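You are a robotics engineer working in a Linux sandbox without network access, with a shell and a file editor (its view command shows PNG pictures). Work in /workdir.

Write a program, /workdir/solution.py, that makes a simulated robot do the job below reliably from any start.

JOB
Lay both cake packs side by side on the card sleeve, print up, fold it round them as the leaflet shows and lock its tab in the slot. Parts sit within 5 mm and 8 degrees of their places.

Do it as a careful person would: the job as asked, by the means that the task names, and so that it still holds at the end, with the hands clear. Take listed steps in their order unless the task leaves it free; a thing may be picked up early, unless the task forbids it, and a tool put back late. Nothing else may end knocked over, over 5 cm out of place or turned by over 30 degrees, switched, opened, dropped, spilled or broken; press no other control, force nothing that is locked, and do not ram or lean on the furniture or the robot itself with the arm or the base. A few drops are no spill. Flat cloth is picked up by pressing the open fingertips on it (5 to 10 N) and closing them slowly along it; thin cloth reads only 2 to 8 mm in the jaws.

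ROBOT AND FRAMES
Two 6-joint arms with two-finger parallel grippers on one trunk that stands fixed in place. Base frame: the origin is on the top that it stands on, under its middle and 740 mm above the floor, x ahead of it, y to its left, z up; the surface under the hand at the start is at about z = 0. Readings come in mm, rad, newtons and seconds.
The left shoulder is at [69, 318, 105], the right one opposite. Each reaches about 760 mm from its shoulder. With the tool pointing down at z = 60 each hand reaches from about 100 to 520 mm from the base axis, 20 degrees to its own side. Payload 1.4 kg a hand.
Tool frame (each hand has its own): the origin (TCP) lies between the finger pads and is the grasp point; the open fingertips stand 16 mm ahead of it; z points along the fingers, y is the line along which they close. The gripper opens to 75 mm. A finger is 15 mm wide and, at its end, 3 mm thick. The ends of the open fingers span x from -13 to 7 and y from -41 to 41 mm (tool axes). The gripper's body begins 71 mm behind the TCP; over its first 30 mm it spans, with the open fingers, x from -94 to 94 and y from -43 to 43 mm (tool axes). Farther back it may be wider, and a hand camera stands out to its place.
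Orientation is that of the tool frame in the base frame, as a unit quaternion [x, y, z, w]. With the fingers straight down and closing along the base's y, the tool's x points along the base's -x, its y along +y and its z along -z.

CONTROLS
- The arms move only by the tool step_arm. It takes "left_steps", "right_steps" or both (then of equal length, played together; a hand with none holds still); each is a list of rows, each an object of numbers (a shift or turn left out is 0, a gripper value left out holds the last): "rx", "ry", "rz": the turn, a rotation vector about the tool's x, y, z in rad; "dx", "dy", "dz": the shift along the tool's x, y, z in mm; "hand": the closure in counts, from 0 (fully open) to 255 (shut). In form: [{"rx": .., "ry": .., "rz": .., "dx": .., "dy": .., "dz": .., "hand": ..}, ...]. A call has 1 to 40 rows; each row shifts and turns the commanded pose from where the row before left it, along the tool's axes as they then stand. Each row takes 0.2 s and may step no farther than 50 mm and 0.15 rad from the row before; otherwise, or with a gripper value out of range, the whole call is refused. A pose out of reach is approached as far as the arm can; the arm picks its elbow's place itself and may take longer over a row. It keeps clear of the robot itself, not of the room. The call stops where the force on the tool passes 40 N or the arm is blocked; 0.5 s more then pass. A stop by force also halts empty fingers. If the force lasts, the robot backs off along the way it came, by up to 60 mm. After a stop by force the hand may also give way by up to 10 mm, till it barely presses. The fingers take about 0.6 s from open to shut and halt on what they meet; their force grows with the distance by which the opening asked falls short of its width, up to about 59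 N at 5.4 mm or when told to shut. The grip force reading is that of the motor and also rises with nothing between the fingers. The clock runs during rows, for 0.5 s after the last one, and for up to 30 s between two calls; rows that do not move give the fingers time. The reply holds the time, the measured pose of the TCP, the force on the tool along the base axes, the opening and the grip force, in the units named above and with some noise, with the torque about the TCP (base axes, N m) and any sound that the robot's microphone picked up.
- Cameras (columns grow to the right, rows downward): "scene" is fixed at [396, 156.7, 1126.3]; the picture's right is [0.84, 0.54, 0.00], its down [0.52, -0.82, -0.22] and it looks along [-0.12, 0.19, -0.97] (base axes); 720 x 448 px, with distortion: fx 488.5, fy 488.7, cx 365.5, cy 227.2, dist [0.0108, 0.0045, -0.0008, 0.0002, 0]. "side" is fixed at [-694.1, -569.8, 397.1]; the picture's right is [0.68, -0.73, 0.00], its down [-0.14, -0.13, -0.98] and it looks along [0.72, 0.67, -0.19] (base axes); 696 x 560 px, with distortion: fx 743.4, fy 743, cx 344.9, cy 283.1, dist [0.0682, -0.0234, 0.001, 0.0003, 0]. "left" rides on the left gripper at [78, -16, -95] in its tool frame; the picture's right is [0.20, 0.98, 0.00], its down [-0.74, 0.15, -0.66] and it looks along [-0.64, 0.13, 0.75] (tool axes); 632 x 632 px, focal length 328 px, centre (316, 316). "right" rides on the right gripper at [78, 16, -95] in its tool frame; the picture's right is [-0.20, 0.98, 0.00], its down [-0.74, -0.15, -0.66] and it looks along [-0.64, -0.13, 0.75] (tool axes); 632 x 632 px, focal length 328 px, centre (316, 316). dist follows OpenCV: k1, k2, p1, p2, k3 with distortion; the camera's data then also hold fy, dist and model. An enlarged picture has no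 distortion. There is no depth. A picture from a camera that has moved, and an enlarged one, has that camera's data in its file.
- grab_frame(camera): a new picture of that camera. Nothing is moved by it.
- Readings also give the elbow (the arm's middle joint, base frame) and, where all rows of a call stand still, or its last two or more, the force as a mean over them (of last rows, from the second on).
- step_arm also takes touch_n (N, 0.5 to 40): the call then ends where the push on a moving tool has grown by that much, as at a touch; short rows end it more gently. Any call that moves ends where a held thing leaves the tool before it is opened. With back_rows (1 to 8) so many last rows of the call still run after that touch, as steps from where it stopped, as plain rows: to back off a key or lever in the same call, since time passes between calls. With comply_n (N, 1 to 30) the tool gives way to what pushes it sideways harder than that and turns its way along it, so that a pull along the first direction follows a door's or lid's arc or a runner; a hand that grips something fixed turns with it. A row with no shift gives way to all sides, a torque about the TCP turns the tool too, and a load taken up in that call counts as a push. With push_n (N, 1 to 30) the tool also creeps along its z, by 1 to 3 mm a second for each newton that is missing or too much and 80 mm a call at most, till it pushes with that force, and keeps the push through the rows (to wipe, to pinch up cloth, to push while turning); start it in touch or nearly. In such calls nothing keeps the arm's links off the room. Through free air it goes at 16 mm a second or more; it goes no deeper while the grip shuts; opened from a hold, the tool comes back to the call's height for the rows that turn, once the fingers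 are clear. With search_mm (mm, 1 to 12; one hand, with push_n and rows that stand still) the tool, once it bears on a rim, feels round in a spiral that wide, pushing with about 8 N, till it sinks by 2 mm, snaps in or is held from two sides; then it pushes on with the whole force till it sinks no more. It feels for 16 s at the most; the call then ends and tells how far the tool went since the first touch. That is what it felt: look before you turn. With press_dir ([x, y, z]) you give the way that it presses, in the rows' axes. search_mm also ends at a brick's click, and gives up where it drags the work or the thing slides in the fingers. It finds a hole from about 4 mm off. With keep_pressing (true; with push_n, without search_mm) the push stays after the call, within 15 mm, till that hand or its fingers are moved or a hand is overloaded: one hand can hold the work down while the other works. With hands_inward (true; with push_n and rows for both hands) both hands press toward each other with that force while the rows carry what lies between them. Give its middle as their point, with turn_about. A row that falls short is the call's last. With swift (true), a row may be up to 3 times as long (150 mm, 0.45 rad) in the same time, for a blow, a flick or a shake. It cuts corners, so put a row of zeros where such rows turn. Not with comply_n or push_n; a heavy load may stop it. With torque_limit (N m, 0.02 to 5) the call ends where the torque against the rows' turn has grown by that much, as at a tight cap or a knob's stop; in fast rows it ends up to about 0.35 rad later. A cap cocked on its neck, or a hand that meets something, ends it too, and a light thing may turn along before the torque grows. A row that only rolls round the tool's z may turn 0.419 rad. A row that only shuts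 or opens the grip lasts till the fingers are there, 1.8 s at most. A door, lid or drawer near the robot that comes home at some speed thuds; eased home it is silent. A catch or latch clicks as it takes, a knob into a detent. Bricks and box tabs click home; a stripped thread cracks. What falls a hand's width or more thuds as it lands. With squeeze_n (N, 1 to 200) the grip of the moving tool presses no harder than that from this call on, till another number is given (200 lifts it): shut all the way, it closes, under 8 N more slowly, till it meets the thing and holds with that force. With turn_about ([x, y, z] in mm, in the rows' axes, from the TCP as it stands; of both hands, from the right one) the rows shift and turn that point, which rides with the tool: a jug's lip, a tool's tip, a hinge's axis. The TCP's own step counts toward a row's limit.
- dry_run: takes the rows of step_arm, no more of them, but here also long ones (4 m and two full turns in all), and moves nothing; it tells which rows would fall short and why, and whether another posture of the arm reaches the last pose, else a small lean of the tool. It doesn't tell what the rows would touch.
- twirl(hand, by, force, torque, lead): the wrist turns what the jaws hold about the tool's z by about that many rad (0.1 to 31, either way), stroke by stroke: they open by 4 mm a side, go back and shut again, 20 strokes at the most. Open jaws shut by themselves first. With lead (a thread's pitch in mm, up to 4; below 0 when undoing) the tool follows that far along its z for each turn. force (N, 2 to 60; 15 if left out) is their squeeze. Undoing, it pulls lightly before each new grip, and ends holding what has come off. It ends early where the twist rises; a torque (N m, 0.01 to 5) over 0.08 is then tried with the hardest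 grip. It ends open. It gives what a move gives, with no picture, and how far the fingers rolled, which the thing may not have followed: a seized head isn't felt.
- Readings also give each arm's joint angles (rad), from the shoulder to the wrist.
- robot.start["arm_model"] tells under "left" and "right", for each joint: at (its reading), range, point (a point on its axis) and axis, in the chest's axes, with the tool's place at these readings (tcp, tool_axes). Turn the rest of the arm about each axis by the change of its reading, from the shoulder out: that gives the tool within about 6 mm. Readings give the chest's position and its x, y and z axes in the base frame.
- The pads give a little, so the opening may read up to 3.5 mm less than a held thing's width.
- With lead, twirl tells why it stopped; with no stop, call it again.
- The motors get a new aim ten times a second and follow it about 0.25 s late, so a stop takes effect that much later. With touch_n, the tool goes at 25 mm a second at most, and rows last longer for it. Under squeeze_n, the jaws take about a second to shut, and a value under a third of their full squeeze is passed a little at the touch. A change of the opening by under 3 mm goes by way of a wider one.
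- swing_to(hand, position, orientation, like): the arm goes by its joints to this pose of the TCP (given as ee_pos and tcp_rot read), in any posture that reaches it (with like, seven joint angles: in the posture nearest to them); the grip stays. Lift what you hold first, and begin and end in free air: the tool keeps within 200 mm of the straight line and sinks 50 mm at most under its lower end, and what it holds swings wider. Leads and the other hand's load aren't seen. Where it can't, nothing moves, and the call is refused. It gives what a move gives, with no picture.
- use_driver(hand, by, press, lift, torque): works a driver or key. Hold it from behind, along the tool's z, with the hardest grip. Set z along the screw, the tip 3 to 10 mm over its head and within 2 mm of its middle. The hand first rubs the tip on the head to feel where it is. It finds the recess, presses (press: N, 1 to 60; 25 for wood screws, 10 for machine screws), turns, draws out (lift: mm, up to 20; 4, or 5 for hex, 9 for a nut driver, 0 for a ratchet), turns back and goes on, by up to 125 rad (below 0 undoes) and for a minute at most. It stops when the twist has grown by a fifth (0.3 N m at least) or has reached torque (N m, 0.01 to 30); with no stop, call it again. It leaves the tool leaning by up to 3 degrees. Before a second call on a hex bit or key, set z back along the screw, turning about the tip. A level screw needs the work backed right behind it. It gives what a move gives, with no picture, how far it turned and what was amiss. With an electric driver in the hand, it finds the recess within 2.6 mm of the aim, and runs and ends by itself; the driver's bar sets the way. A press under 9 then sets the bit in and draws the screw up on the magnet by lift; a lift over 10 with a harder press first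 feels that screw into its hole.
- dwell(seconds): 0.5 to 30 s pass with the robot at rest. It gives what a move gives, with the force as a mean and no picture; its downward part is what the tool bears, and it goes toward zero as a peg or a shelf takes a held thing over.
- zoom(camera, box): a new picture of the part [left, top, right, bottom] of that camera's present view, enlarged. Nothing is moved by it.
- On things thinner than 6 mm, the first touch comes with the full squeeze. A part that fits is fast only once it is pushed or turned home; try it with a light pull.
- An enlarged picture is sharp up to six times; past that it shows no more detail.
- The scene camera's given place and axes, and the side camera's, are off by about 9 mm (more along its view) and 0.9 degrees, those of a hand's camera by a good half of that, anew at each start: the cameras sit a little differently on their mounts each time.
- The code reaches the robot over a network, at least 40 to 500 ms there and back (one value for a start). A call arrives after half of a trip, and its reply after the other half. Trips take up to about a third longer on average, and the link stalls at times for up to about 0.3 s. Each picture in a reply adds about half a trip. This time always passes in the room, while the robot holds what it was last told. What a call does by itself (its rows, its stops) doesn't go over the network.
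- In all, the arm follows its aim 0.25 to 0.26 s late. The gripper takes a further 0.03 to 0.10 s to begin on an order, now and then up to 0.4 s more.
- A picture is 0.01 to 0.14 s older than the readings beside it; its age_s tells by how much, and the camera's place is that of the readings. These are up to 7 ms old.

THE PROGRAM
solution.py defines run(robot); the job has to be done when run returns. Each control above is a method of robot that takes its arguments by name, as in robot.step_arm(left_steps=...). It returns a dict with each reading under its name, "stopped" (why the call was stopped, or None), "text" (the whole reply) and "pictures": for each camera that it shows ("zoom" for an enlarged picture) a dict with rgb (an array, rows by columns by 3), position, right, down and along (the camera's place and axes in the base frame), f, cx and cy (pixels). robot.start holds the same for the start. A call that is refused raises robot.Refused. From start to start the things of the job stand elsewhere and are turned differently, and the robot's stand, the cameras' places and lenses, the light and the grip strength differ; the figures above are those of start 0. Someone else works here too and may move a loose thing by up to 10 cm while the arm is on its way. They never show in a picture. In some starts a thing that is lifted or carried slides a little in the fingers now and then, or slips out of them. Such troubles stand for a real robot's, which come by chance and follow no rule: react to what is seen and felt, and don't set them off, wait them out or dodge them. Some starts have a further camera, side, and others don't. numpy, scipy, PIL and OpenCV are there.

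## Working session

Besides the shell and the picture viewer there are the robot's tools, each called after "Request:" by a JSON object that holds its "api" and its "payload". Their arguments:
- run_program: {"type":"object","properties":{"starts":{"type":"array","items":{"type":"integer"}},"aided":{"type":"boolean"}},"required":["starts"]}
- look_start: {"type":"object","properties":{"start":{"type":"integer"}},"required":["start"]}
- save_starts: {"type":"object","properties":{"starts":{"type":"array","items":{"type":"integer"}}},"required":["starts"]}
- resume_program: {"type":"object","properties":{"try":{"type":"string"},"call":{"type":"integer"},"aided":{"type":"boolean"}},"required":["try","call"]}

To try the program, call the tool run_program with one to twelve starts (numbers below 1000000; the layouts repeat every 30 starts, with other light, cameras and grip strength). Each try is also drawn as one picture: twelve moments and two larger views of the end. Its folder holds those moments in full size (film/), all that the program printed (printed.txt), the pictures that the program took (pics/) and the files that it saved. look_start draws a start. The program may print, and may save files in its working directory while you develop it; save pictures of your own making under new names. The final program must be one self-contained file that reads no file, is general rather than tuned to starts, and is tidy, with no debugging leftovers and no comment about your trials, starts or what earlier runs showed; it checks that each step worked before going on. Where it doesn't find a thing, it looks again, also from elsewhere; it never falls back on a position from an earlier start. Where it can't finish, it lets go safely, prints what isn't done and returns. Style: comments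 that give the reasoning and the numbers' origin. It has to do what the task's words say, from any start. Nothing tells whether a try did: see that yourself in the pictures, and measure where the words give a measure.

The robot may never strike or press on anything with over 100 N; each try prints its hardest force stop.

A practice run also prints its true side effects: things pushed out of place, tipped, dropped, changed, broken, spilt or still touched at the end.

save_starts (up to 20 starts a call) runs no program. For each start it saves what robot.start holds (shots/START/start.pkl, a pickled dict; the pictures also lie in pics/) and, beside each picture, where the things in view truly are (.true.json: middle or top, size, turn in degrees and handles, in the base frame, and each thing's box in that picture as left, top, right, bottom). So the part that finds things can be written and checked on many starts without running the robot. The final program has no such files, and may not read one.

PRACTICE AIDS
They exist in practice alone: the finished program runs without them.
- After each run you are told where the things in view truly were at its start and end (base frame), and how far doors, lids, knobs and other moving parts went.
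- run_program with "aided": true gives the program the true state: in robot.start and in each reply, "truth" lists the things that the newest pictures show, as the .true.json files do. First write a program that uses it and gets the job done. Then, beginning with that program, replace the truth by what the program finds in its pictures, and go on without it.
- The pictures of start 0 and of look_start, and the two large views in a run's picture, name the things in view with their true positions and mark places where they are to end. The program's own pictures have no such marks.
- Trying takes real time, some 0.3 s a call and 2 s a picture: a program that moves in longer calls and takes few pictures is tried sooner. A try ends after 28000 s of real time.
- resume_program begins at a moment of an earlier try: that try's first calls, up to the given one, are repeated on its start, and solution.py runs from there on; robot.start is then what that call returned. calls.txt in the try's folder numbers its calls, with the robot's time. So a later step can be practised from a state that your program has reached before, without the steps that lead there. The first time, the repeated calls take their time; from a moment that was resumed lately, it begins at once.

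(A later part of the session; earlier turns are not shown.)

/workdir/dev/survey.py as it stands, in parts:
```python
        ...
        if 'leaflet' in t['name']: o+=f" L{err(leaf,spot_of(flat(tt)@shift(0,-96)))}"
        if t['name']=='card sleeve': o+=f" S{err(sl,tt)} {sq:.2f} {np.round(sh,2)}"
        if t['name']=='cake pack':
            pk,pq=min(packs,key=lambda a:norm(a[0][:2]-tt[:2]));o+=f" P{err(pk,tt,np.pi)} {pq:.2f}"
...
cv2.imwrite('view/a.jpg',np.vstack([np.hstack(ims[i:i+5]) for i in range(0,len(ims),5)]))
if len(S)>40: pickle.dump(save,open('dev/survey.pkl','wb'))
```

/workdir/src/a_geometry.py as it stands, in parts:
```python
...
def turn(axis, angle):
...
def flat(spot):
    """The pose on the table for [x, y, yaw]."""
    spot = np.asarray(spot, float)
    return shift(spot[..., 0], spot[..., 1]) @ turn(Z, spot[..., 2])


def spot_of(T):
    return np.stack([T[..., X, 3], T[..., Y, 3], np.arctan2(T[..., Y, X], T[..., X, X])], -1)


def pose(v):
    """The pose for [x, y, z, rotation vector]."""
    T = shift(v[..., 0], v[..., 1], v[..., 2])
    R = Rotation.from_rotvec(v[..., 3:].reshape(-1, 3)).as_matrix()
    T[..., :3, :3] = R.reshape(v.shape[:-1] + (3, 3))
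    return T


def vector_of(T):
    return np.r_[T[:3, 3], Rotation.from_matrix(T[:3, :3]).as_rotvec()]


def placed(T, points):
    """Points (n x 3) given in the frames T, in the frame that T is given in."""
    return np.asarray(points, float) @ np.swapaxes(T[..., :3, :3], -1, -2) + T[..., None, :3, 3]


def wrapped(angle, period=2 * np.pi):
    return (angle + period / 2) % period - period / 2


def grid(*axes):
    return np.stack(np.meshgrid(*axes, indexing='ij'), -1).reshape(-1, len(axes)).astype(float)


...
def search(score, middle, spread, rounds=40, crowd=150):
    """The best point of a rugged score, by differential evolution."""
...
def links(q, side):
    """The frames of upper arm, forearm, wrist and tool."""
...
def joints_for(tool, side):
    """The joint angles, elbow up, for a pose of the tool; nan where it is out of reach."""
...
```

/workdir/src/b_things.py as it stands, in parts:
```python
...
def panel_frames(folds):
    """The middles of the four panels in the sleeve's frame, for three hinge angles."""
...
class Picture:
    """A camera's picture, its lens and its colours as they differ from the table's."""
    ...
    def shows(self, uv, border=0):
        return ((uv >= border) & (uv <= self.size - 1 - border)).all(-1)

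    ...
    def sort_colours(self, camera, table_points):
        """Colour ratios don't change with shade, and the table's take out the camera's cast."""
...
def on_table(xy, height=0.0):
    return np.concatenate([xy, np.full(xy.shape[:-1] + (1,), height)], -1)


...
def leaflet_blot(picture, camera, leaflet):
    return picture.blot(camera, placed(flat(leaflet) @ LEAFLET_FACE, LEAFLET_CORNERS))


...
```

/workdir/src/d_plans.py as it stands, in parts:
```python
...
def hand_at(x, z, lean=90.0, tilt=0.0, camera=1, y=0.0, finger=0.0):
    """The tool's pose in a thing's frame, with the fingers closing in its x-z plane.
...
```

View /workdir/view/a.jpg

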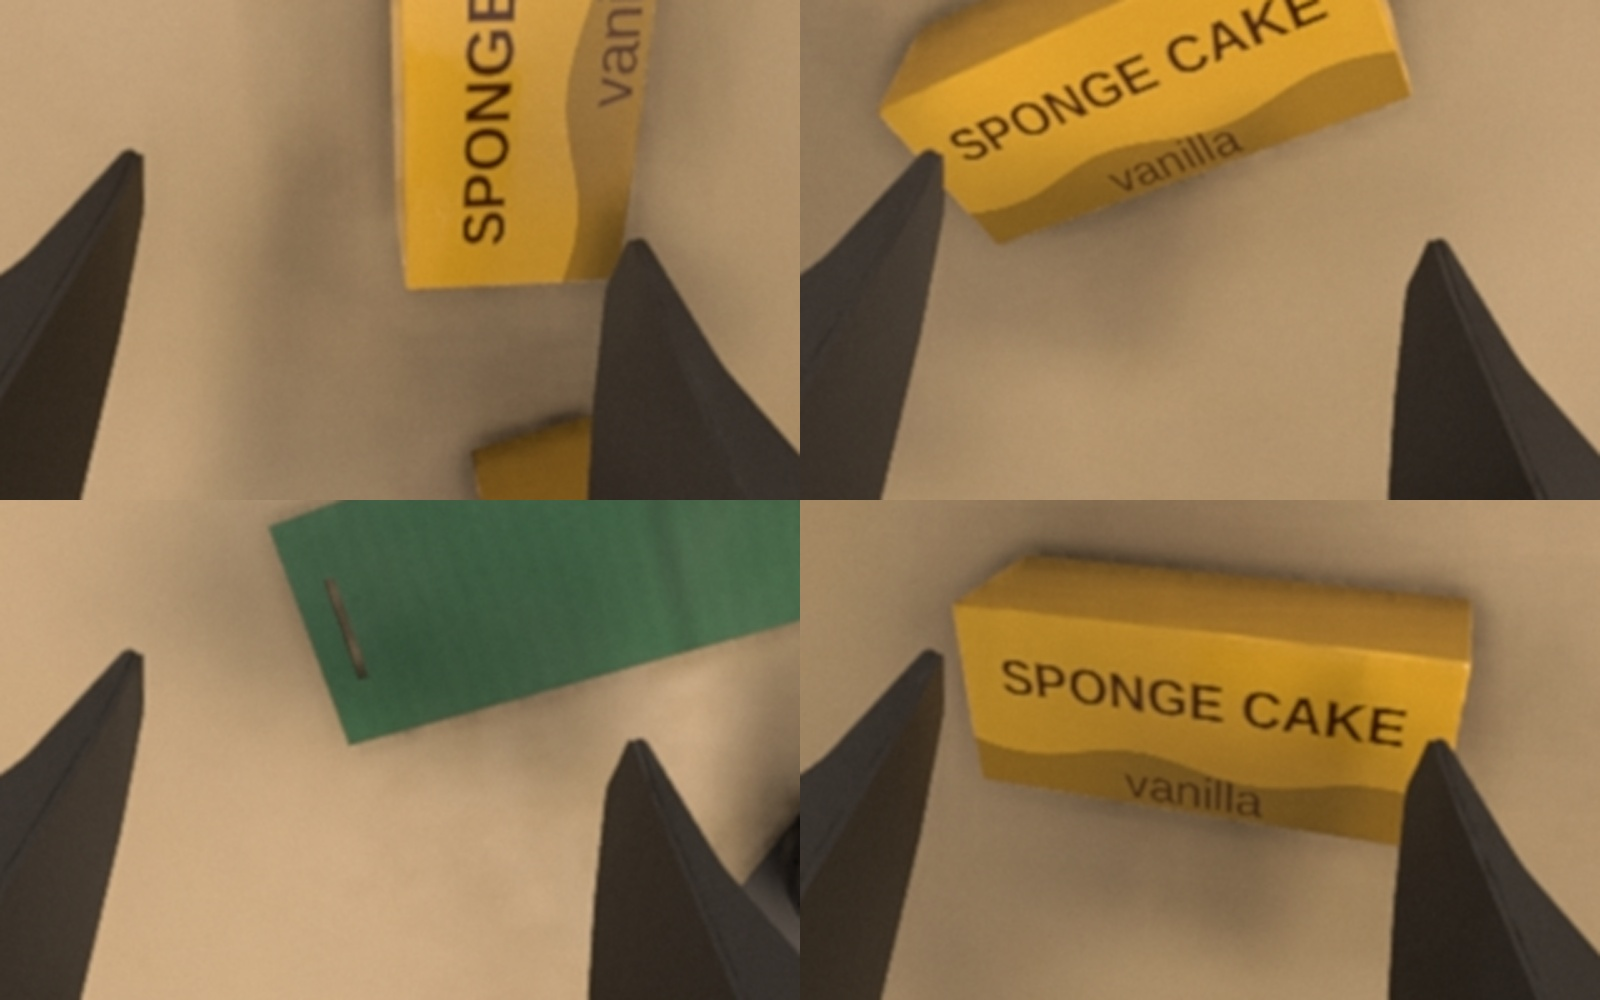

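```bash
cd /workdir; cat > src/c_belief.py <<'EOF'


# -------------------------------------------------------------------- calibrating by sight

def fingertip(picture, near):
    """The top of the dark finger near this pixel, or None without a plain table behind it."""
    left, top = np.rint(near).astype(int) - 32
    patch = cv2.resize(picture.light[top:top + 64, left:left + 64], None, fx=4, fy=4,
                       interpolation=cv2.INTER_CUBIC)
    behind, finger = np.median(patch[:40]), np.percentile(patch[-60:], 10)
    if behind < 0.6 or finger > 0.55 * behind:
        return None
    rows, columns = np.nonzero(patch < (behind + finger) / 2)
    if rows.min() < 20:
        return None
    apex = np.array([columns[rows < rows.min() + 6].mean(), rows.min()]) / 4 - 0.4 + [left, top]
    around = apex + [[-8, -2], [0, -6], [8, -2]]
    plain = max(np.abs(picture.at(hue, around)).max() for hue in picture.hue) < 0.12
    return apex if plain and picture.at(picture.dark, apex + [0, 7]) else None


# The pixel above, as a point in the tool's frame; its mean place over many mountings.
FINGERTIPS = np.array([[6.3, -38.9, 15.7], [6.3, 38.9, 15.7]])


def first_box_hit(boxes, eye, points):
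    """For rays from the eye through points: the number of the first box met, or -1."""
    local = inv(boxes)
    start = placed(local, eye[None])
    ray = placed(local, points) - start + 1e-9
    a, b = (BOX_HALF[:, None] - start) / ray, (-BOX_HALF[:, None] - start) / ray
    enter, leave = np.minimum(a, b).max(-1), np.maximum(a, b).min(-1)
    enter[(enter > leave) | (leave < 0)] = np.inf
    return np.where(np.isfinite(enter.min(0)), enter.argmin(0), -1)


class Outline:
    """Points along the outlines that the boxes show to a camera."""

    def __init__(self, picture, camera, boxes, things, blind):
        eye, pieces = camera[:3, 3], []
        for box in np.flatnonzero(np.isin(BOX_THING, things)):
            half, local_eye = BOX_HALF[box], placed(inv(boxes[box]), [eye])[0]
            for along, a, b in grid(range(3), [-1, 1], [-1, 1]).astype(int):
                i, j = (along + 1) % 3, (along + 2) % 3
                # An edge belongs to the outline if one of its two faces is seen and one not.
                if (a * local_eye[i] > half[i]) != (b * local_eye[j] > half[j]) and half[along] > 5:
                    P = np.zeros((int(half[along] / 2), 3))
                    P[:, along] = np.linspace(-1, 1, len(P)) * (half[along] - 2.5)
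                    P[:, i], P[:, j] = a * half[i], b * half[j]
                    pieces.append(np.c_[np.full(len(P), box), P, P + np.eye(3)[along]])
        rows = np.concatenate(pieces)
        self.box, self.local = rows[:, 0].astype(int), rows[:, 4:]
        ahead = self.pixels(picture, camera, boxes)
        self.local = rows[:, 1:4]
        uv = self.pixels(picture, camera, boxes)
        normal = (ahead - uv)[:, ::-1] * [1, -1] + 1e-9
        world = self.points(boxes)
        inner = self.points(boxes, 0.98)
        normal *= np.sign(((uv - picture.pixels(camera, inner)) * normal).sum(-1))[:, None]
        self.normal = normal / np.maximum(norm(normal, axis=-1, keepdims=True), 1e-12)
        # Only an edge with its own box on one side and another colour on the other one shows.
        pixel = (self.normal @ camera[:3, :2].T) * norm(world - eye, axis=-1)[:, None] / picture.focal[0]
        keep = picture.shows(uv, 8) & (norm(ahead - uv, axis=-1) > 0.15) & ~picture.at(blind, uv)
        colours = np.r_[BOX_COLOUR, -1]
        for step, own in ((-4, True), (-1, True), (1.5, False), (5, False)):
            seen = colours[first_box_hit(boxes, eye, world + step * pixel)]
            keep &= (seen == BOX_COLOUR[self.box]) == own
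        keep &= first_box_hit(boxes, eye, world - pixel) == self.box
        self.box, self.local, self.normal = self.box[keep], self.local[keep], self.normal[keep]
        self.colour, self.thing = BOX_COLOUR[self.box], BOX_THING[self.box]

    def points(self, boxes, scale=1.0):
        T = boxes[..., self.box, :3, :]
        return (T[..., :3] * (scale * self.local[:, None])).sum(-1) + T[..., 3]

    def pixels(self, picture, camera, boxes):
        return picture.pixels(camera, self.points(boxes))

    def measure(self, picture, uv, reach):
        """How far out (pixels) each edge really lies, nan if not found; and which are hidden."""
        steps = np.arange(-reach - 4, reach + 5)
        line = uv[:, None] + steps[:, None] * self.normal[:, None]

        def along(image):
            return map_coordinates(image, line[..., ::-1].transpose(2, 0, 1), order=1, mode='nearest')

        def runs(values, first, last):
            return np.mean([values[:, k:k + 2 * reach + 1] for k in range(first + 4, last + 5)], 0)

        green = (self.colour == GREEN)[:, None]
        u, v = along(picture.hue[0]), along(picture.hue[1])
        hue = np.where(green, u * (v > -0.15), v * (u < 0.15))
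        inside, outside = runs(hue, -3, -2), runs(hue, 2, 3)
        dark = picture.at(picture.dark, line, True)
        clear = runs(dark, -4, 4) == 0
        edge = (inside > np.where(green, 0.25, 0.15)) & (outside < 0.55 * inside) & clear
        steep = (runs(hue, -2, -1) - runs(hue, 1, 2)) * edge / (1 + (steps[4:-4] / reach) ** 2 / 2)
        best = steep.argmax(-1)
        tint = np.where(green, along(picture.tint[GREEN]), along(picture.tint[YELLOW]))
        tint = np.take_along_axis(tint, best[:, None] + np.arange(9), -1)
        high, low = tint[:, :2].mean(-1, keepdims=True), tint[:, -2:].mean(-1, keepdims=True)
        # The share of the thing in the five middle pixels tells where between them it ends.
        share = np.clip((tint[:, 2:-2] - low) / np.maximum(high - low, 1e-3), -0.2, 1.2).sum(-1)
        found = (steep.max(-1) > 0.06) & ((high - low)[:, 0] > 0.02)
        return np.where(found, best - reach - 2.5 + share, np.nan), ~clear[:, reach]


class Belief:
    """One Kalman filter for the errors of arm and cameras and for the places of the things.

    The hand camera measures things and fingertips in the same picture, so what it leaves
    open (a shift of the whole world) doesn't matter for handling them.
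    """
    # The parts of the state and their spreads at first, after the errors stated for this robot.
    PARTS = dict(offsets=rad([2, 2, 2, 4.5, 4.5, 3]),       # of the joints' readings
                 sag=rad([0, 0.15, 0.3, 1.2, 1.2, 0]),      # of the joints, per N m of weight
                 gains=[0.004] * 6,
                 shift=[15] * 3,
                 mount=[4] * 3 + [rad(0.5)] * 3,
                 scene=[8, 8, 12] + [rad(0.7)] * 3,
                 things=[0] * 18,                           # six for each, from its anchor
                 folds=[0, 0, rad(1)],
                 jitter=[0.4] * 3 + [rad(0.12)] * 3,        # new in each picture
                 swell=[0.35] * 2)                          # of green and yellow outlines, likewise
    SPREAD = np.concatenate(list(PARTS.values()))
    AT = {name: slice(end - len(part), end) for (name, part), end
          in zip(PARTS.items(), np.cumsum([len(part) for part in PARTS.values()]))}
    FRESH = slice(AT['jitter'].start, None)

    def __init__(self, side, middle):
        self.side = side
        self.x, self.P = np.zeros(len(self.SPREAD)), np.diag(self.SPREAD ** 2)
        self.x[self.AT['folds']] = FLAT_FOLDS
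        self.anchors = np.array([np.eye(4)] * 3)
        self.held = None
        self.middle = middle    # a posture amid the work, round which the errors are laid out
        self.middle_load = self.weight_torques(middle)

    def weight_torques(self, q):
        """N m on the joints; the masses (kg) are estimates for an arm of this size."""
        frames = links(q, self.side)
        masses = [(1.47, [0, 0, 132]), (0.98, [122, 0, 30]), (0.87, [54, 0, 0]), (0.65, [-44, 0, -106])]
        middles = [placed(T, [at])[..., 0, :] for T, (_, at) in zip(frames, masses)]
        joints = [(T[..., :3, 3], T[..., :3, Y]) for T in frames[:3]]
        joints.append((placed(frames[2], [[74, 0, 0]])[..., 0, :], self.side * frames[2][..., :3, Z]))
        torques = np.zeros(q.shape)
        for j, (point, axis) in enumerate(joints):
            lever = sum(mass * (middle - point) for (mass, _), middle in zip(masses[j:], middles[j:]))
            torques[..., j + 1] = (np.cross(lever, [0, 0, -9.81e-3]) * axis).sum(-1)
        return torques

    def errors(self, q, x):
        """What has to be added to the joints' readings, and the shift of the whole arm."""
        offsets = x[..., self.AT['offsets']]
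        joints = (offsets + x[..., self.AT['sag']] * (self.weight_torques(q) - self.middle_load)
                  + x[..., self.AT['gains']] * (q - self.middle))
        moved = links(self.middle + offsets, self.side)[-1] - links(self.middle, self.side)[-1]
        return joints, shift(*np.moveaxis(x[..., self.AT['shift']] - moved[..., :3, 3], -1, 0))

    def tool(self, q, x=None):
        """The true pose of the tool at these readings of the joints."""
        joints, moved = self.errors(q, self.x if x is None else x)
        return moved @ links(q + joints, self.side)[-1]

    def readings_for(self, tool):
        """What the joints read when the tool truly has this pose."""
        q = true = joints_for(inv(self.errors(self.middle, self.x)[1]) @ tool, self.side)
        for _ in range(2):
            q = true - self.errors(np.nan_to_num(q), self.x)[0]
        return q

    def things(self, x=None):
        """The poses of the sleeve and the two packs; that of a held pack in the tool's frame."""
        x = self.x if x is None else x
        return self.anchors @ pose(x[..., self.AT['things']].reshape(x.shape[:-1] + (3, 6)))

    def spots(self):
        return spot_of(self.things())

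    def folds(self):
        return self.x[self.AT['folds']]

    def boxes(self, q, x=None):
        x = self.x if x is None else x
        things = self.things(x)
        if self.held:
            things[..., self.held, :, :] = self.tool(q, x) @ things[..., self.held, :, :]
        return np.concatenate([things[..., :1, :, :] @ panel_frames(x[..., self.AT['folds']]),
                               things[..., 1:, :, :] @ shift(z=PACK[Z] / 2)], -3)

    def camera(self, picture, x=None):
        x = self.x if x is None else x
        jitter = pose(x[..., self.AT['jitter']])
        if picture.mount is None:
            return picture.given @ pose(x[..., self.AT['scene']]) @ jitter
        return self.tool(picture.joints, x) @ jitter @ picture.mount @ pose(x[..., self.AT['mount']])

    def loosen(self, thing, mm, degrees):
        """Allow for a thing having slid and turned on the table by about so much."""
        at = self.AT['things'].start + 6 * thing + np.array([0, 1, 5])
        self.P[at, at] += np.array([mm, mm, rad(degrees)]) ** 2

    def put(self, thing, T, spread=(0,) * 6):
        """Start a thing anew at this pose."""
        at = self.AT['things'].start + 6 * thing + np.arange(6)
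        self.anchors[thing], self.x[at] = T, 0
        self.P[at] = self.P[:, at] = 0
        self.P[at, at] = np.square(spread)

    def bend(self, folds, degrees):
        """Start the hinges anew at these angles."""
        at = self.AT['folds']
        self.x[at] = folds
        self.P[at] = self.P[:, at] = 0
        self.P[at, at] = np.eye(3) * rad(degrees) ** 2

    def roots(self):
        """Independent steps of one standard deviation each, as rows."""
        scale = np.sqrt(np.diag(self.P)) + 1e-9
        values, vectors = np.linalg.eigh(self.P / scale / scale[:, None])
        return (vectors * np.sqrt(np.abs(values)) * scale[:, None]).T[values > 1e-9]

    def predict(self, picture, outline, x):
        return outline.pixels(picture, self.camera(picture, x), self.boxes(picture.joints, x))

    def rough_fit(self, picture, outline, roots):
        """The state that lays the outlines on their colours, wherever these lie."""
        uv = self.predict(picture, outline, self.x + np.r_[0 * roots[:1], 0.01 * roots])
        basis, sizes, motions = np.linalg.svd((uv[1:] - uv[0]).reshape(len(roots), -1) / 0.01,
                                              full_matrices=False)
        count = int((sizes / np.sqrt(len(outline.box)) > 1.5).sum())
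        if not count:
            return self.x
        steps = basis[:, :count].T @ roots
        depth = []
        for mask in picture.mask & ~picture.blind:
            mask = cv2.morphologyEx(mask.astype(np.uint8), cv2.MORPH_CLOSE, np.ones((7, 7)))
            depth.append(cv2.distanceTransform(mask, cv2.DIST_L2, 3)
                         - cv2.distanceTransform(1 - mask, cv2.DIST_L2, 3))
        some = slice(None, None, len(outline.box) // 120 + 1)
        green, normal = outline.colour[some] == GREEN, outline.normal[some]
        hidden = picture.dark | picture.blind

        def scorer(width):
            def level(at):
                value = np.where(green, picture.at(depth[GREEN], at), picture.at(depth[YELLOW], at))
                return np.tanh(value / width) * ~picture.at(hidden, at, True)

            def score(z):
                at = self.predict(picture, outline, self.x + z @ steps)[:, some]
                fit = 1.4 * level(at - normal * width) - level(at + normal * width)
                return 40 * fit.mean(-1) - 0.5 * (z ** 2).sum(-1)
            return score

        wide = sizes[0] / np.sqrt(len(outline.box))
        z = search(scorer(np.clip(wide / 3, 4, 10)), np.zeros(count), 1.0, 30, 20 * min(count, 6))[0]
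        near = np.minimum(6 * np.sqrt(len(outline.box)) / sizes[:count], 1)
        return self.x + search(scorer(4), z, near, 15, 48)[0] @ steps

    def fit(self, picture, things):
        """The state and covariance after this picture, and each thing's edges: found, expected."""
        roots, x = self.roots(), self.x

        def outline_at(x):
            return Outline(picture, self.camera(picture, x), self.boxes(picture.joints, x),
                           things, picture.blind)

        outline = outline_at(x)
        if len(outline.box) > 10:
            x = self.rough_fit(picture, outline, roots)
        z = np.linalg.lstsq(roots.T, x - self.x, rcond=None)[0]
        for reach in (9, 5, 3):
            outline = outline_at(x)
            uv = self.predict(picture, outline, x)
            out, hidden = outline.measure(picture, uv, reach)
            found = np.isfinite(out)
            seen = uv + np.nan_to_num(out)[:, None] * outline.normal
            for _ in range(3):
                near = x + np.r_[0 * roots[:1], 1e-3 * roots]
                off = ((self.predict(picture, outline, near) - seen) * outline.normal).sum(-1)
                off += near[:, self.AT['swell']][:, outline.colour]
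                slopes = (off[1:] - off[0]) / 1e-3
                # Edges are good to about 0.7 pixels; those much farther off are something else.
                weights = found / 0.7 ** 2 / (1 + (off[0] / (reach / 3)) ** 2) ** 2
                normal = np.eye(len(z)) + (slopes * weights) @ slopes.T
                z = np.linalg.solve(normal, (slopes * weights) @ (z @ slopes - off[0]))
                x = self.x + z @ roots
        good = found & (np.abs(off[0]) < 1.6)
        counts = [np.bincount(outline.thing[kept], minlength=3) for kept in (good, good | ~hidden)]
        return x, roots.T @ np.linalg.solve(normal, roots), *counts

    def see_fingertips(self, picture):
        def predict(x):
            return picture.pixels(picture.mount @ pose(x[..., self.AT['mount']]), FINGERTIPS)

        for i in range(2):
            uv = predict(self.x + np.r_[[0 * self.x], 1e-4 * np.eye(len(self.x))])[:, i]
            seen = fingertip(picture, uv[0])
            if seen is not None:
                self.correct(seen - uv[0], (uv[1:] - uv[0]).T / 1e-4, 1.2)

    def correct(self, surprise, slopes, spread):
        """A plain Kalman step, left out if the surprise is beyond belief."""
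        S = slopes @ self.P @ slopes.T + spread ** 2 * np.eye(len(surprise))
        if surprise @ np.linalg.solve(S, surprise) < 20:
            gain = self.P @ slopes.T @ inv(S)
            self.x, self.P = self.x + gain @ surprise, self.P - gain @ S @ gain.T

    def see(self, picture, things=(0, 1, 2)):
        """Take a picture in. Returns the things that it shows well, and those that it belies."""
        x, P, found, expected = self.fit(picture, things)
        for thing in things:
            if expected[thing] > 12 and found[thing] < 0.8 * expected[thing] and thing != self.held:
                # Someone may have moved it by up to 10 cm. Believe that if it fits far better.
                before = self.P.copy()
                self.loosen(thing, 50, 20)
                moved = self.fit(picture, things)
                if (moved[2][thing] > max(1.25 * found[thing], 0.7 * moved[3][thing], 20)
                        and moved[2].sum() > found.sum() + 8):
                    x, P, found, expected = moved
                else:
                    self.P = before
        shown = {t for t in things if found[t] > max(0.6 * expected[t], 15)}
        belied = {t for t in things if expected[t] > 25 and found[t] < 0.45 * expected[t]}
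        if shown and belied:
            return self.see(picture, [t for t in things if t not in belied])[0], belied
        if shown:
            self.x, self.P = x, P
            self.x[self.FRESH] = self.P[self.FRESH] = self.P[:, self.FRESH] = 0
            self.P[self.FRESH, self.FRESH] = np.diag(self.SPREAD[self.FRESH] ** 2)
        return shown, belied
EOF
cat > dev/tips.py <<'EOF'
import pickle,glob
for f in 'a_geometry','b_things','c_belief': exec(open(f'src/{f}.py').read())
np.set_printoptions(precision=2,suppress=True,linewidth=170)
for side in 'left','right':
    U=[]
    for f in glob.glob('shots/*/start.pkl'):
        st=pickle.load(open(f,'rb'));p=Picture(st['pictures'][side])
        T=shift(*st[side+'_ee_pos']);T[:3,:3]=Rotation.from_quat(st[side+'_tcp_rot']).as_matrix();M=inv(T)@p.given
        # crude: treat whatever is behind as table
        g=cv2.GaussianBlur(p.rgb,(0,0),.8).mean(2)+4;uv=p.pixels(M,FINGERTIPS);p.light=g/np.median(g[150:230,200:430]);p.hue=np.zeros((2,632,632));p.dark=p.light<.6
        a=[fingertip(p,u) for u in uv]
        if all(x is not None for x in a): U.append(np.ravel(a-uv))
    U=np.array(U);print(side,len(U),uv.ravel(),np.median(U,0),U.mean(0),U.std(0)); print(np.sort((U[:,2]-U[:,0]).round(1)))
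EOF
python3 dev/tips.py
```

```text
left 20 [218.09 254.48 408.51 287.26] [-3.48  1.34  0.79  5.08] [-6.09 -0.08  1.37  2.28] [11.4   9.21  7.88  7.46]
[-6.2 -5.7 -4.1 -3.8 -0.9 -0.8 -0.3  0.5  1.2  1.5  4.2  5.4  7.3 10.6 12.7 14.2 14.6 25.7 31.9 41.2]
right 6 [222.52 288.58 411.32 255.49] [6.36 1.32 7.29 1.45] [ 6.43 -0.6   6.04 -0.48] [ 4.81  9.16  5.55 10.08]
[-15.2  -2.6  -2.5   1.5   3.9  12.5]
```

```bash
cd /workdir; sed -i 's/FINGERTIPS = .*/FINGERTIPS = np.array([[6.3, -39.0, 15.8], [6.3, 39.0, 15.8]])/; s/# The pixel above, as a point in the tool.s frame; its mean place over many mountings./# That top is the corner of the finger'"'"'s end next to the camera, in the tool'"'"'s frame./' src/c_belief.py
cat > dev/ekf.py <<'EOF'
import pickle,glob,sys,time
for f in 'a_geometry','b_things','c_belief': exec(open(f'src/{f}.py').read())
np.set_printoptions(precision=1,suppress=True,linewidth=190)
L=[l for l in pickle.load(open('runs/006_start29/log.pkl','rb')) if l['tag']=='cal']
st=pickle.load(open('shots/29/start.pkl','rb'));D=pickle.load(open('dev/survey.pkl','rb'))[29];leaf=D['leaf']
MOUNT=pose(np.array([77.83,-16.11,-94.83,-0.5989,-0.4879,1.3042]))
sp=lambda t:np.r_[t['centre'][:2],rad(t['yaw'])];T=D['T']
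true=np.array([sp(t) for t in T if t['name']=='card sleeve']+[sp(t) for t in T if t['name']=='cake pack'])
def overlay(B,p):
    im=p.rgb[...,::-1].astype('B').copy();im=cv2.resize(im,None,fx=1.5,fy=1.5)
    o=Outline(p,B.camera(p),B.boxes(p.joints),(0,1,2),p.blind);uv=B.predict(p,o,B.x);out,h=o.measure(p,uv,3)
    for a,b,c in zip(uv,out,h): cv2.circle(im,tuple(np.int32(a*1.5+.75)),2,(255,0,0) if c and not abs(b)<1.6 else (0,255,0) if abs(b)<1.6 else (0,0,255),-1)
    return im
def trial(order,show=False):
    B=Belief(1,joints_for(flat([330,380,0.3])@hand_at(0,30,90,0,1) if 0 else shift(330,380,40)@turn(Z,.3+np.pi)@turn(X,np.pi),1))
    p=Picture(st['pictures']['scene']);p.mount=None;p.joints=B.middle;p.sort_colours(p.given,on_table(grid(np.arange(-200,300,12),np.arange(-300,300,12))));p.blind=leaflet_blot(p,p.given,leaf)
    for i in range(3): B.put(i,flat(true[i]+[8,-6,.02]),[25,25,0,0,0,.1])
    print(B.see(p));ims=[overlay(B,p)[:,:948]]
    for k in order:
        t0=time.time();p=Picture(L[k]['pic']);p.mount=MOUNT;p.joints=joints_for(p.given@inv(MOUNT),1);C=B.camera(p)
        p.sort_colours(C,on_table(grid(np.arange(50,500,12),np.arange(150,600,12))));p.blind=leaflet_blot(p,C,leaf)
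        before=B.tool(p.joints);B.see_fingertips(p);f=B.fit(p,(0,1,2));r=B.see(p);S=B.things()
        # gauge: align on sleeve
        G=flat(true[0])@inv(S[0]);e=spot_of(G@S)-true;e[:,2]=np.degrees(wrapped(e[:,2],np.pi))
        v=vector_of(inv(before)@B.tool(p.joints))
        print(k,f'{time.time()-t0:.1f}s',r,f[2],f[3],'jump',v[:3],np.degrees(v[3:]),'err',e[1:].ravel(),'dq',np.degrees(B.x[:6]),'m',B.x[B.AT['mount']][:3])
        if show: ims.append(overlay(B,p))
    print({k:(B.x[a] if k in('shift','mount','scene') else np.degrees(B.x[a])) for k,a in B.AT.items() if k not in('things','jitter','swell')},B.spots())
    if show:
        ims=[cv2.copyMakeBorder(i,0,948-len(i),0,0,0) for i in ims[:6]]
        cv2.imwrite('view/a.jpg',cv2.resize(np.vstack([np.hstack(ims[:3]),np.hstack(ims[3:6])]),None,fx=.67,fy=.67,interpolation=cv2.INTER_AREA))
trial(range(30),True)
EOF
python3 dev/ekf.py
```

```text
({0}, set())
0 1.1s (set(), {0}) [0 0 0] [520   0   0] jump [ 0.  0. -0.] [-0.  0.  0.] err [ 22.8 -15.3  -5.1   5.6 -28.1  -5.1] dq [0. 0. 0. 0. 0. 0.] m [ 6.1 -1.7  1.5]
1 0.2s (set(), set()) [0 0 0] [0 0 0] jump [-0. -0.  0.] [ 0. -0. -0.] err [ 22.8 -15.3  -5.1   5.6 -28.1  -5.1] dq [0. 0. 0. 0. 0. 0.] m [ 4.2 -3.1  8.2]
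2 0.8s ({0}, set()) [520   0   0] [520   0   0] jump [ 13.9 -12.7   8.9] [ 1.1  1.7 -3.6] err [ 30.7 -19.9  -4.1  16.3 -30.8  -4.1] dq [-1.7 -0.4  0.3  0.3 -2.3  2. ] m [ 4.1 -3.   7.9]
3 0.2s (set(), set()) [0 0 0] [0 0 0] jump [ 0. -0.  0.] [0. 0. 0.] err [ 30.7 -19.9  -4.1  16.3 -30.8  -4.1] dq [-1.7 -0.4  0.4  0.3 -2.3  2. ] m [ 4.1 -2.9  7.9]
4 0.8s ({0}, set()) [520   0   0] [520   0   0] jump [ 1.8  5.  -4.3] [ 0.6  5.3 -1.9] err [ 26.8 -16.7  -3.8  13.4 -27.   -3.8] dq [-2.  -0.4  1.5  4.6 -1.9  2.5] m [ 4.1 -2.8  7.9]
5 1.2s ({0}, set()) [0 0 0] [500   0   0] jump [-0.6  0.1  0. ] [0.1 0.  0.1] err [ 15.2  -4.5  -3.1   3.6 -13.5  -3.1] dq [-2.  -0.5  1.5  4.5 -2.   2.4] m [ 4.1 -2.8  7.9]
6 0.2s (set(), set()) [0 0 0] [0 0 0] jump [-0. -0. -0.] [ 0. -0. -0.] err [ 15.2  -4.5  -3.1   3.6 -13.5  -3.1] dq [-2.  -0.5  1.5  4.5 -2.   2.4] m [ 4.1 -2.8  7.9]
7 0.2s (set(), set()) [0 0 0] [0 0 0] jump [0. 0. 0.] [0. 0. 0.] err [ 15.2  -4.5  -3.1   3.6 -13.5  -3.1] dq [-2.  -0.5  1.5  4.5 -2.   2.4] m [ 4.1 -2.8  7.9]
8 0.8s ({0}, set()) [520   0   0] [520   0   0] jump [0.2 0.9 4.6] [1.5 0.2 1.2] err [ 24.5  -5.3  -2.3  15.  -12.8  -2.3] dq [-2.7 -0.4  1.6  3.3 -2.9  0.6] m [ 4.2 -2.6  7.9]
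9 0.8s ({0}, set()) [520   0   0] [520   0   0] jump [ -1.7   1.7 -11.1] [-0.8  1.2  0.9] err [35.7  7.5 -2.1 27.   0.6 -2.1] dq [-3.4  0.6  1.7  3.6 -3.  -0.8] m [ 4.4 -2.7  7.9]
10 0.8s ({0}, set()) [520   0   0] [520   0   0] jump [ 0.1 -0.2 -0.3] [-0.3 -0.   0.2] err [37.   8.1 -2.2 27.9  0.9 -2.2] dq [-3.4  0.3  1.7  3.6 -3.  -0.7] m [ 4.4 -2.7  7.9]
11 0.8s ({0}, set()) [520   0   0] [520   0   0] jump [ 3.7  3.1 -0.3] [1.4 0.7 0.2] err [40.2 13.9 -1.9 31.9  7.3 -1.9] dq [-3.   0.1  1.7  3.2 -4.4 -0.7] m [ 4.6 -2.9  7.9]
12 1.0s (set(), set()) [0 0 0] [0 0 0] jump [0. 0. 0.] [0. 0. 0.] err [40.2 13.9 -1.9 31.9  7.3 -1.9] dq [-3.   0.1  1.7  3.2 -4.4 -0.7] m [ 4.6 -2.9  7.9]
13 0.9s ({0}, set()) [520   0   0] [520   0   0] jump [0.4 5.9 1.4] [-0.5 -0.2  0.3] err [ 18.4  -8.3  -1.9  10.2 -14.9  -1.9] dq [-3.6 -0.1  1.3  4.4 -4.2 -1.6] m [ 4.3 -3.2  7.9]
14 0.3s (set(), set()) [0 0 0] [0 0 0] jump [-0. -0. -0.] [ 0. -0. -0.] err [ 18.4  -8.3  -1.9  10.2 -14.9  -1.9] dq [-3.6 -0.1  1.3  4.4 -4.2 -1.6] m [ 4.3 -3.2  7.9]
15 1.0s (set(), set()) [0 0 0] [0 0 0] jump [-0. -0.  0.] [ 0. -0. -0.] err [ 18.4  -8.3  -1.9  10.2 -14.9  -1.9] dq [-3.6 -0.1  1.3  4.4 -4.2 -1.6] m [ 4.3 -3.2  7.9]
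16 0.9s ({0}, set()) [520   0   0] [520   0   0] jump [ 0.3 -0.6  0. ] [-0.5 -0.2 -0.3] err [ 15.  -13.   -2.2   6.  -20.1  -2.2] dq [-3.7  0.4  1.7  3.7 -4.  -1.4] m [ 4.3 -3.4  7.9]
17 0.3s (set(), set()) [0 0 0] [0 0 0] jump [ 0. -0.  0.] [0. 0. 0.] err [ 14.9 -13.   -2.2   5.9 -20.1  -2.2] dq [-3.7  0.4  1.7  3.7 -4.  -1.4] m [ 4.3 -3.4  7.9]
18 0.8s ({0}, set()) [520   0   0] [520   0   0] jump [0.7 0.7 0. ] [-0.   0.   0.6] err [  5.1 -20.   -1.6  -2.3 -25.8  -1.6] dq [-3.2  0.5  1.5  3.8 -4.1 -1.5] m [ 4.3 -3.3  7.9]
19 0.2s (set(), set()) [0 0 0] [0 0 0] jump [ 0.  0. -0.] [ 0. -0. -0.] err [  5.1 -19.9  -1.6  -2.2 -25.8  -1.6] dq [-3.2  0.5  1.5  3.8 -4.1 -1.5] m [ 4.3 -3.3  7.9]
20 0.2s (set(), set()) [0 0 0] [0 0 0] jump [-0. -0. -0.] [ 0. -0. -0.] err [  5.1 -19.9  -1.6  -2.2 -25.8  -1.6] dq [-3.2  0.5  1.5  3.8 -4.1 -1.5] m [ 4.3 -3.3  7.9]
21 1.3s (set(), {0}) [0 0 0] [520   0   0] jump [ 0. -0. -0.] [-0. -0. -0.] err [  5.2 -19.9  -1.6  -2.2 -25.8  -1.6] dq [-3.2  0.5  1.5  3.8 -4.1 -1.5] m [ 4.3 -3.3  7.9]
22 0.2s (set(), set()) [0 0 0] [0 0 0] jump [-0.  0. -0.] [ 0. -0. -0.] err [  5.2 -19.9  -1.6  -2.2 -25.8  -1.6] dq [-3.2  0.5  1.5  3.8 -4.1 -1.5] m [ 4.3 -3.3  7.9]
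23 1.1s (set(), set()) [241   0   0] [520   0   0] jump [ 0.  0. -0.] [-0. -0. -0.] err [  5.2 -19.9  -1.6  -2.2 -25.8  -1.6] dq [-3.2  0.5  1.5  3.8 -4.1 -1.5] m [ 4.3 -3.3  7.9]
24 0.9s ({0}, set()) [520   0   0] [520   0   0] jump [3.4 2.8 5.1] [ 1.5  0.1 -1.4] err [  7.1 -18.5  -1.7  -0.5 -24.6  -1.7] dq [-3.6  2.4  1.8  3.3 -3.7 -1.4] m [ 4.8 -3.4  7.9]
25 1.3s (set(), {0}) [172   0   0] [520   0   0] jump [-0.  0. -0.] [0. 0. 0.] err [  7.1 -18.5  -1.7  -0.5 -24.6  -1.7] dq [-3.6  2.4  1.8  3.3 -3.7 -1.4] m [ 4.8 -3.4  7.9]
26 1.1s (set(), set()) [298   0   0] [520   0   0] jump [0. 0. 0.] [-0.  0.  0.] err [  7.1 -18.5  -1.7  -0.5 -24.6  -1.7] dq [-3.6  2.4  1.8  3.3 -3.7 -1.4] m [ 4.8 -3.4  7.9]
27 0.8s (set(), set()) [0 0 0] [0 0 0] jump [-0. -0. -0.] [-0.  0.  0.] err [  7.1 -18.5  -1.7  -0.5 -24.6  -1.7] dq [-3.6  2.4  1.8  3.3 -3.7 -1.4] m [ 4.8 -3.4  7.9]
28 0.2s (set(), set()) [0 0 0] [0 0 0] jump [-0.  0.  0.] [ 0.  0. -0.] err [  7.1 -18.5  -1.7  -0.5 -24.5  -1.7] dq [-3.6  2.4  1.8  3.3 -3.7 -1.4] m [ 4.8 -3.4  7.9]
29 1.1s (set(), {0}) [0 0 0] [520   0   0] jump [0. 0. 0.] [-0.  0.  0.] err [  7.1 -18.5  -1.7  -0.5 -24.5  -1.7] dq [-3.6  2.4  1.8  3.3 -3.7 -1.4] m [ 4.8 -3.4  7.9]
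{'offsets': array([-3.6,  2.4,  1.8,  3.3, -3.7, -1.4]), 'sag': array([-0. ,  0.1, -0. ,  0.3, -0.1,  0. ]), 'gains': array([ 0.1,  0. , -0. ,  0. ,  0. , -0.1]), 'shift': array([ 6.4, -4.8, -6.7]), 'mount': array([ 4.8, -3.4,  7.9, -0. , -0. , -0. ]), 'scene': array([ 1.9,  0. ,  1. , -0. ,  0. ,  0. ]), 'folds': array([ 0.,  0., 20.])} [[240.4 290.4  -2.3]
 [398.  527.    2.1]
 [525.  375.    2.4]]
```

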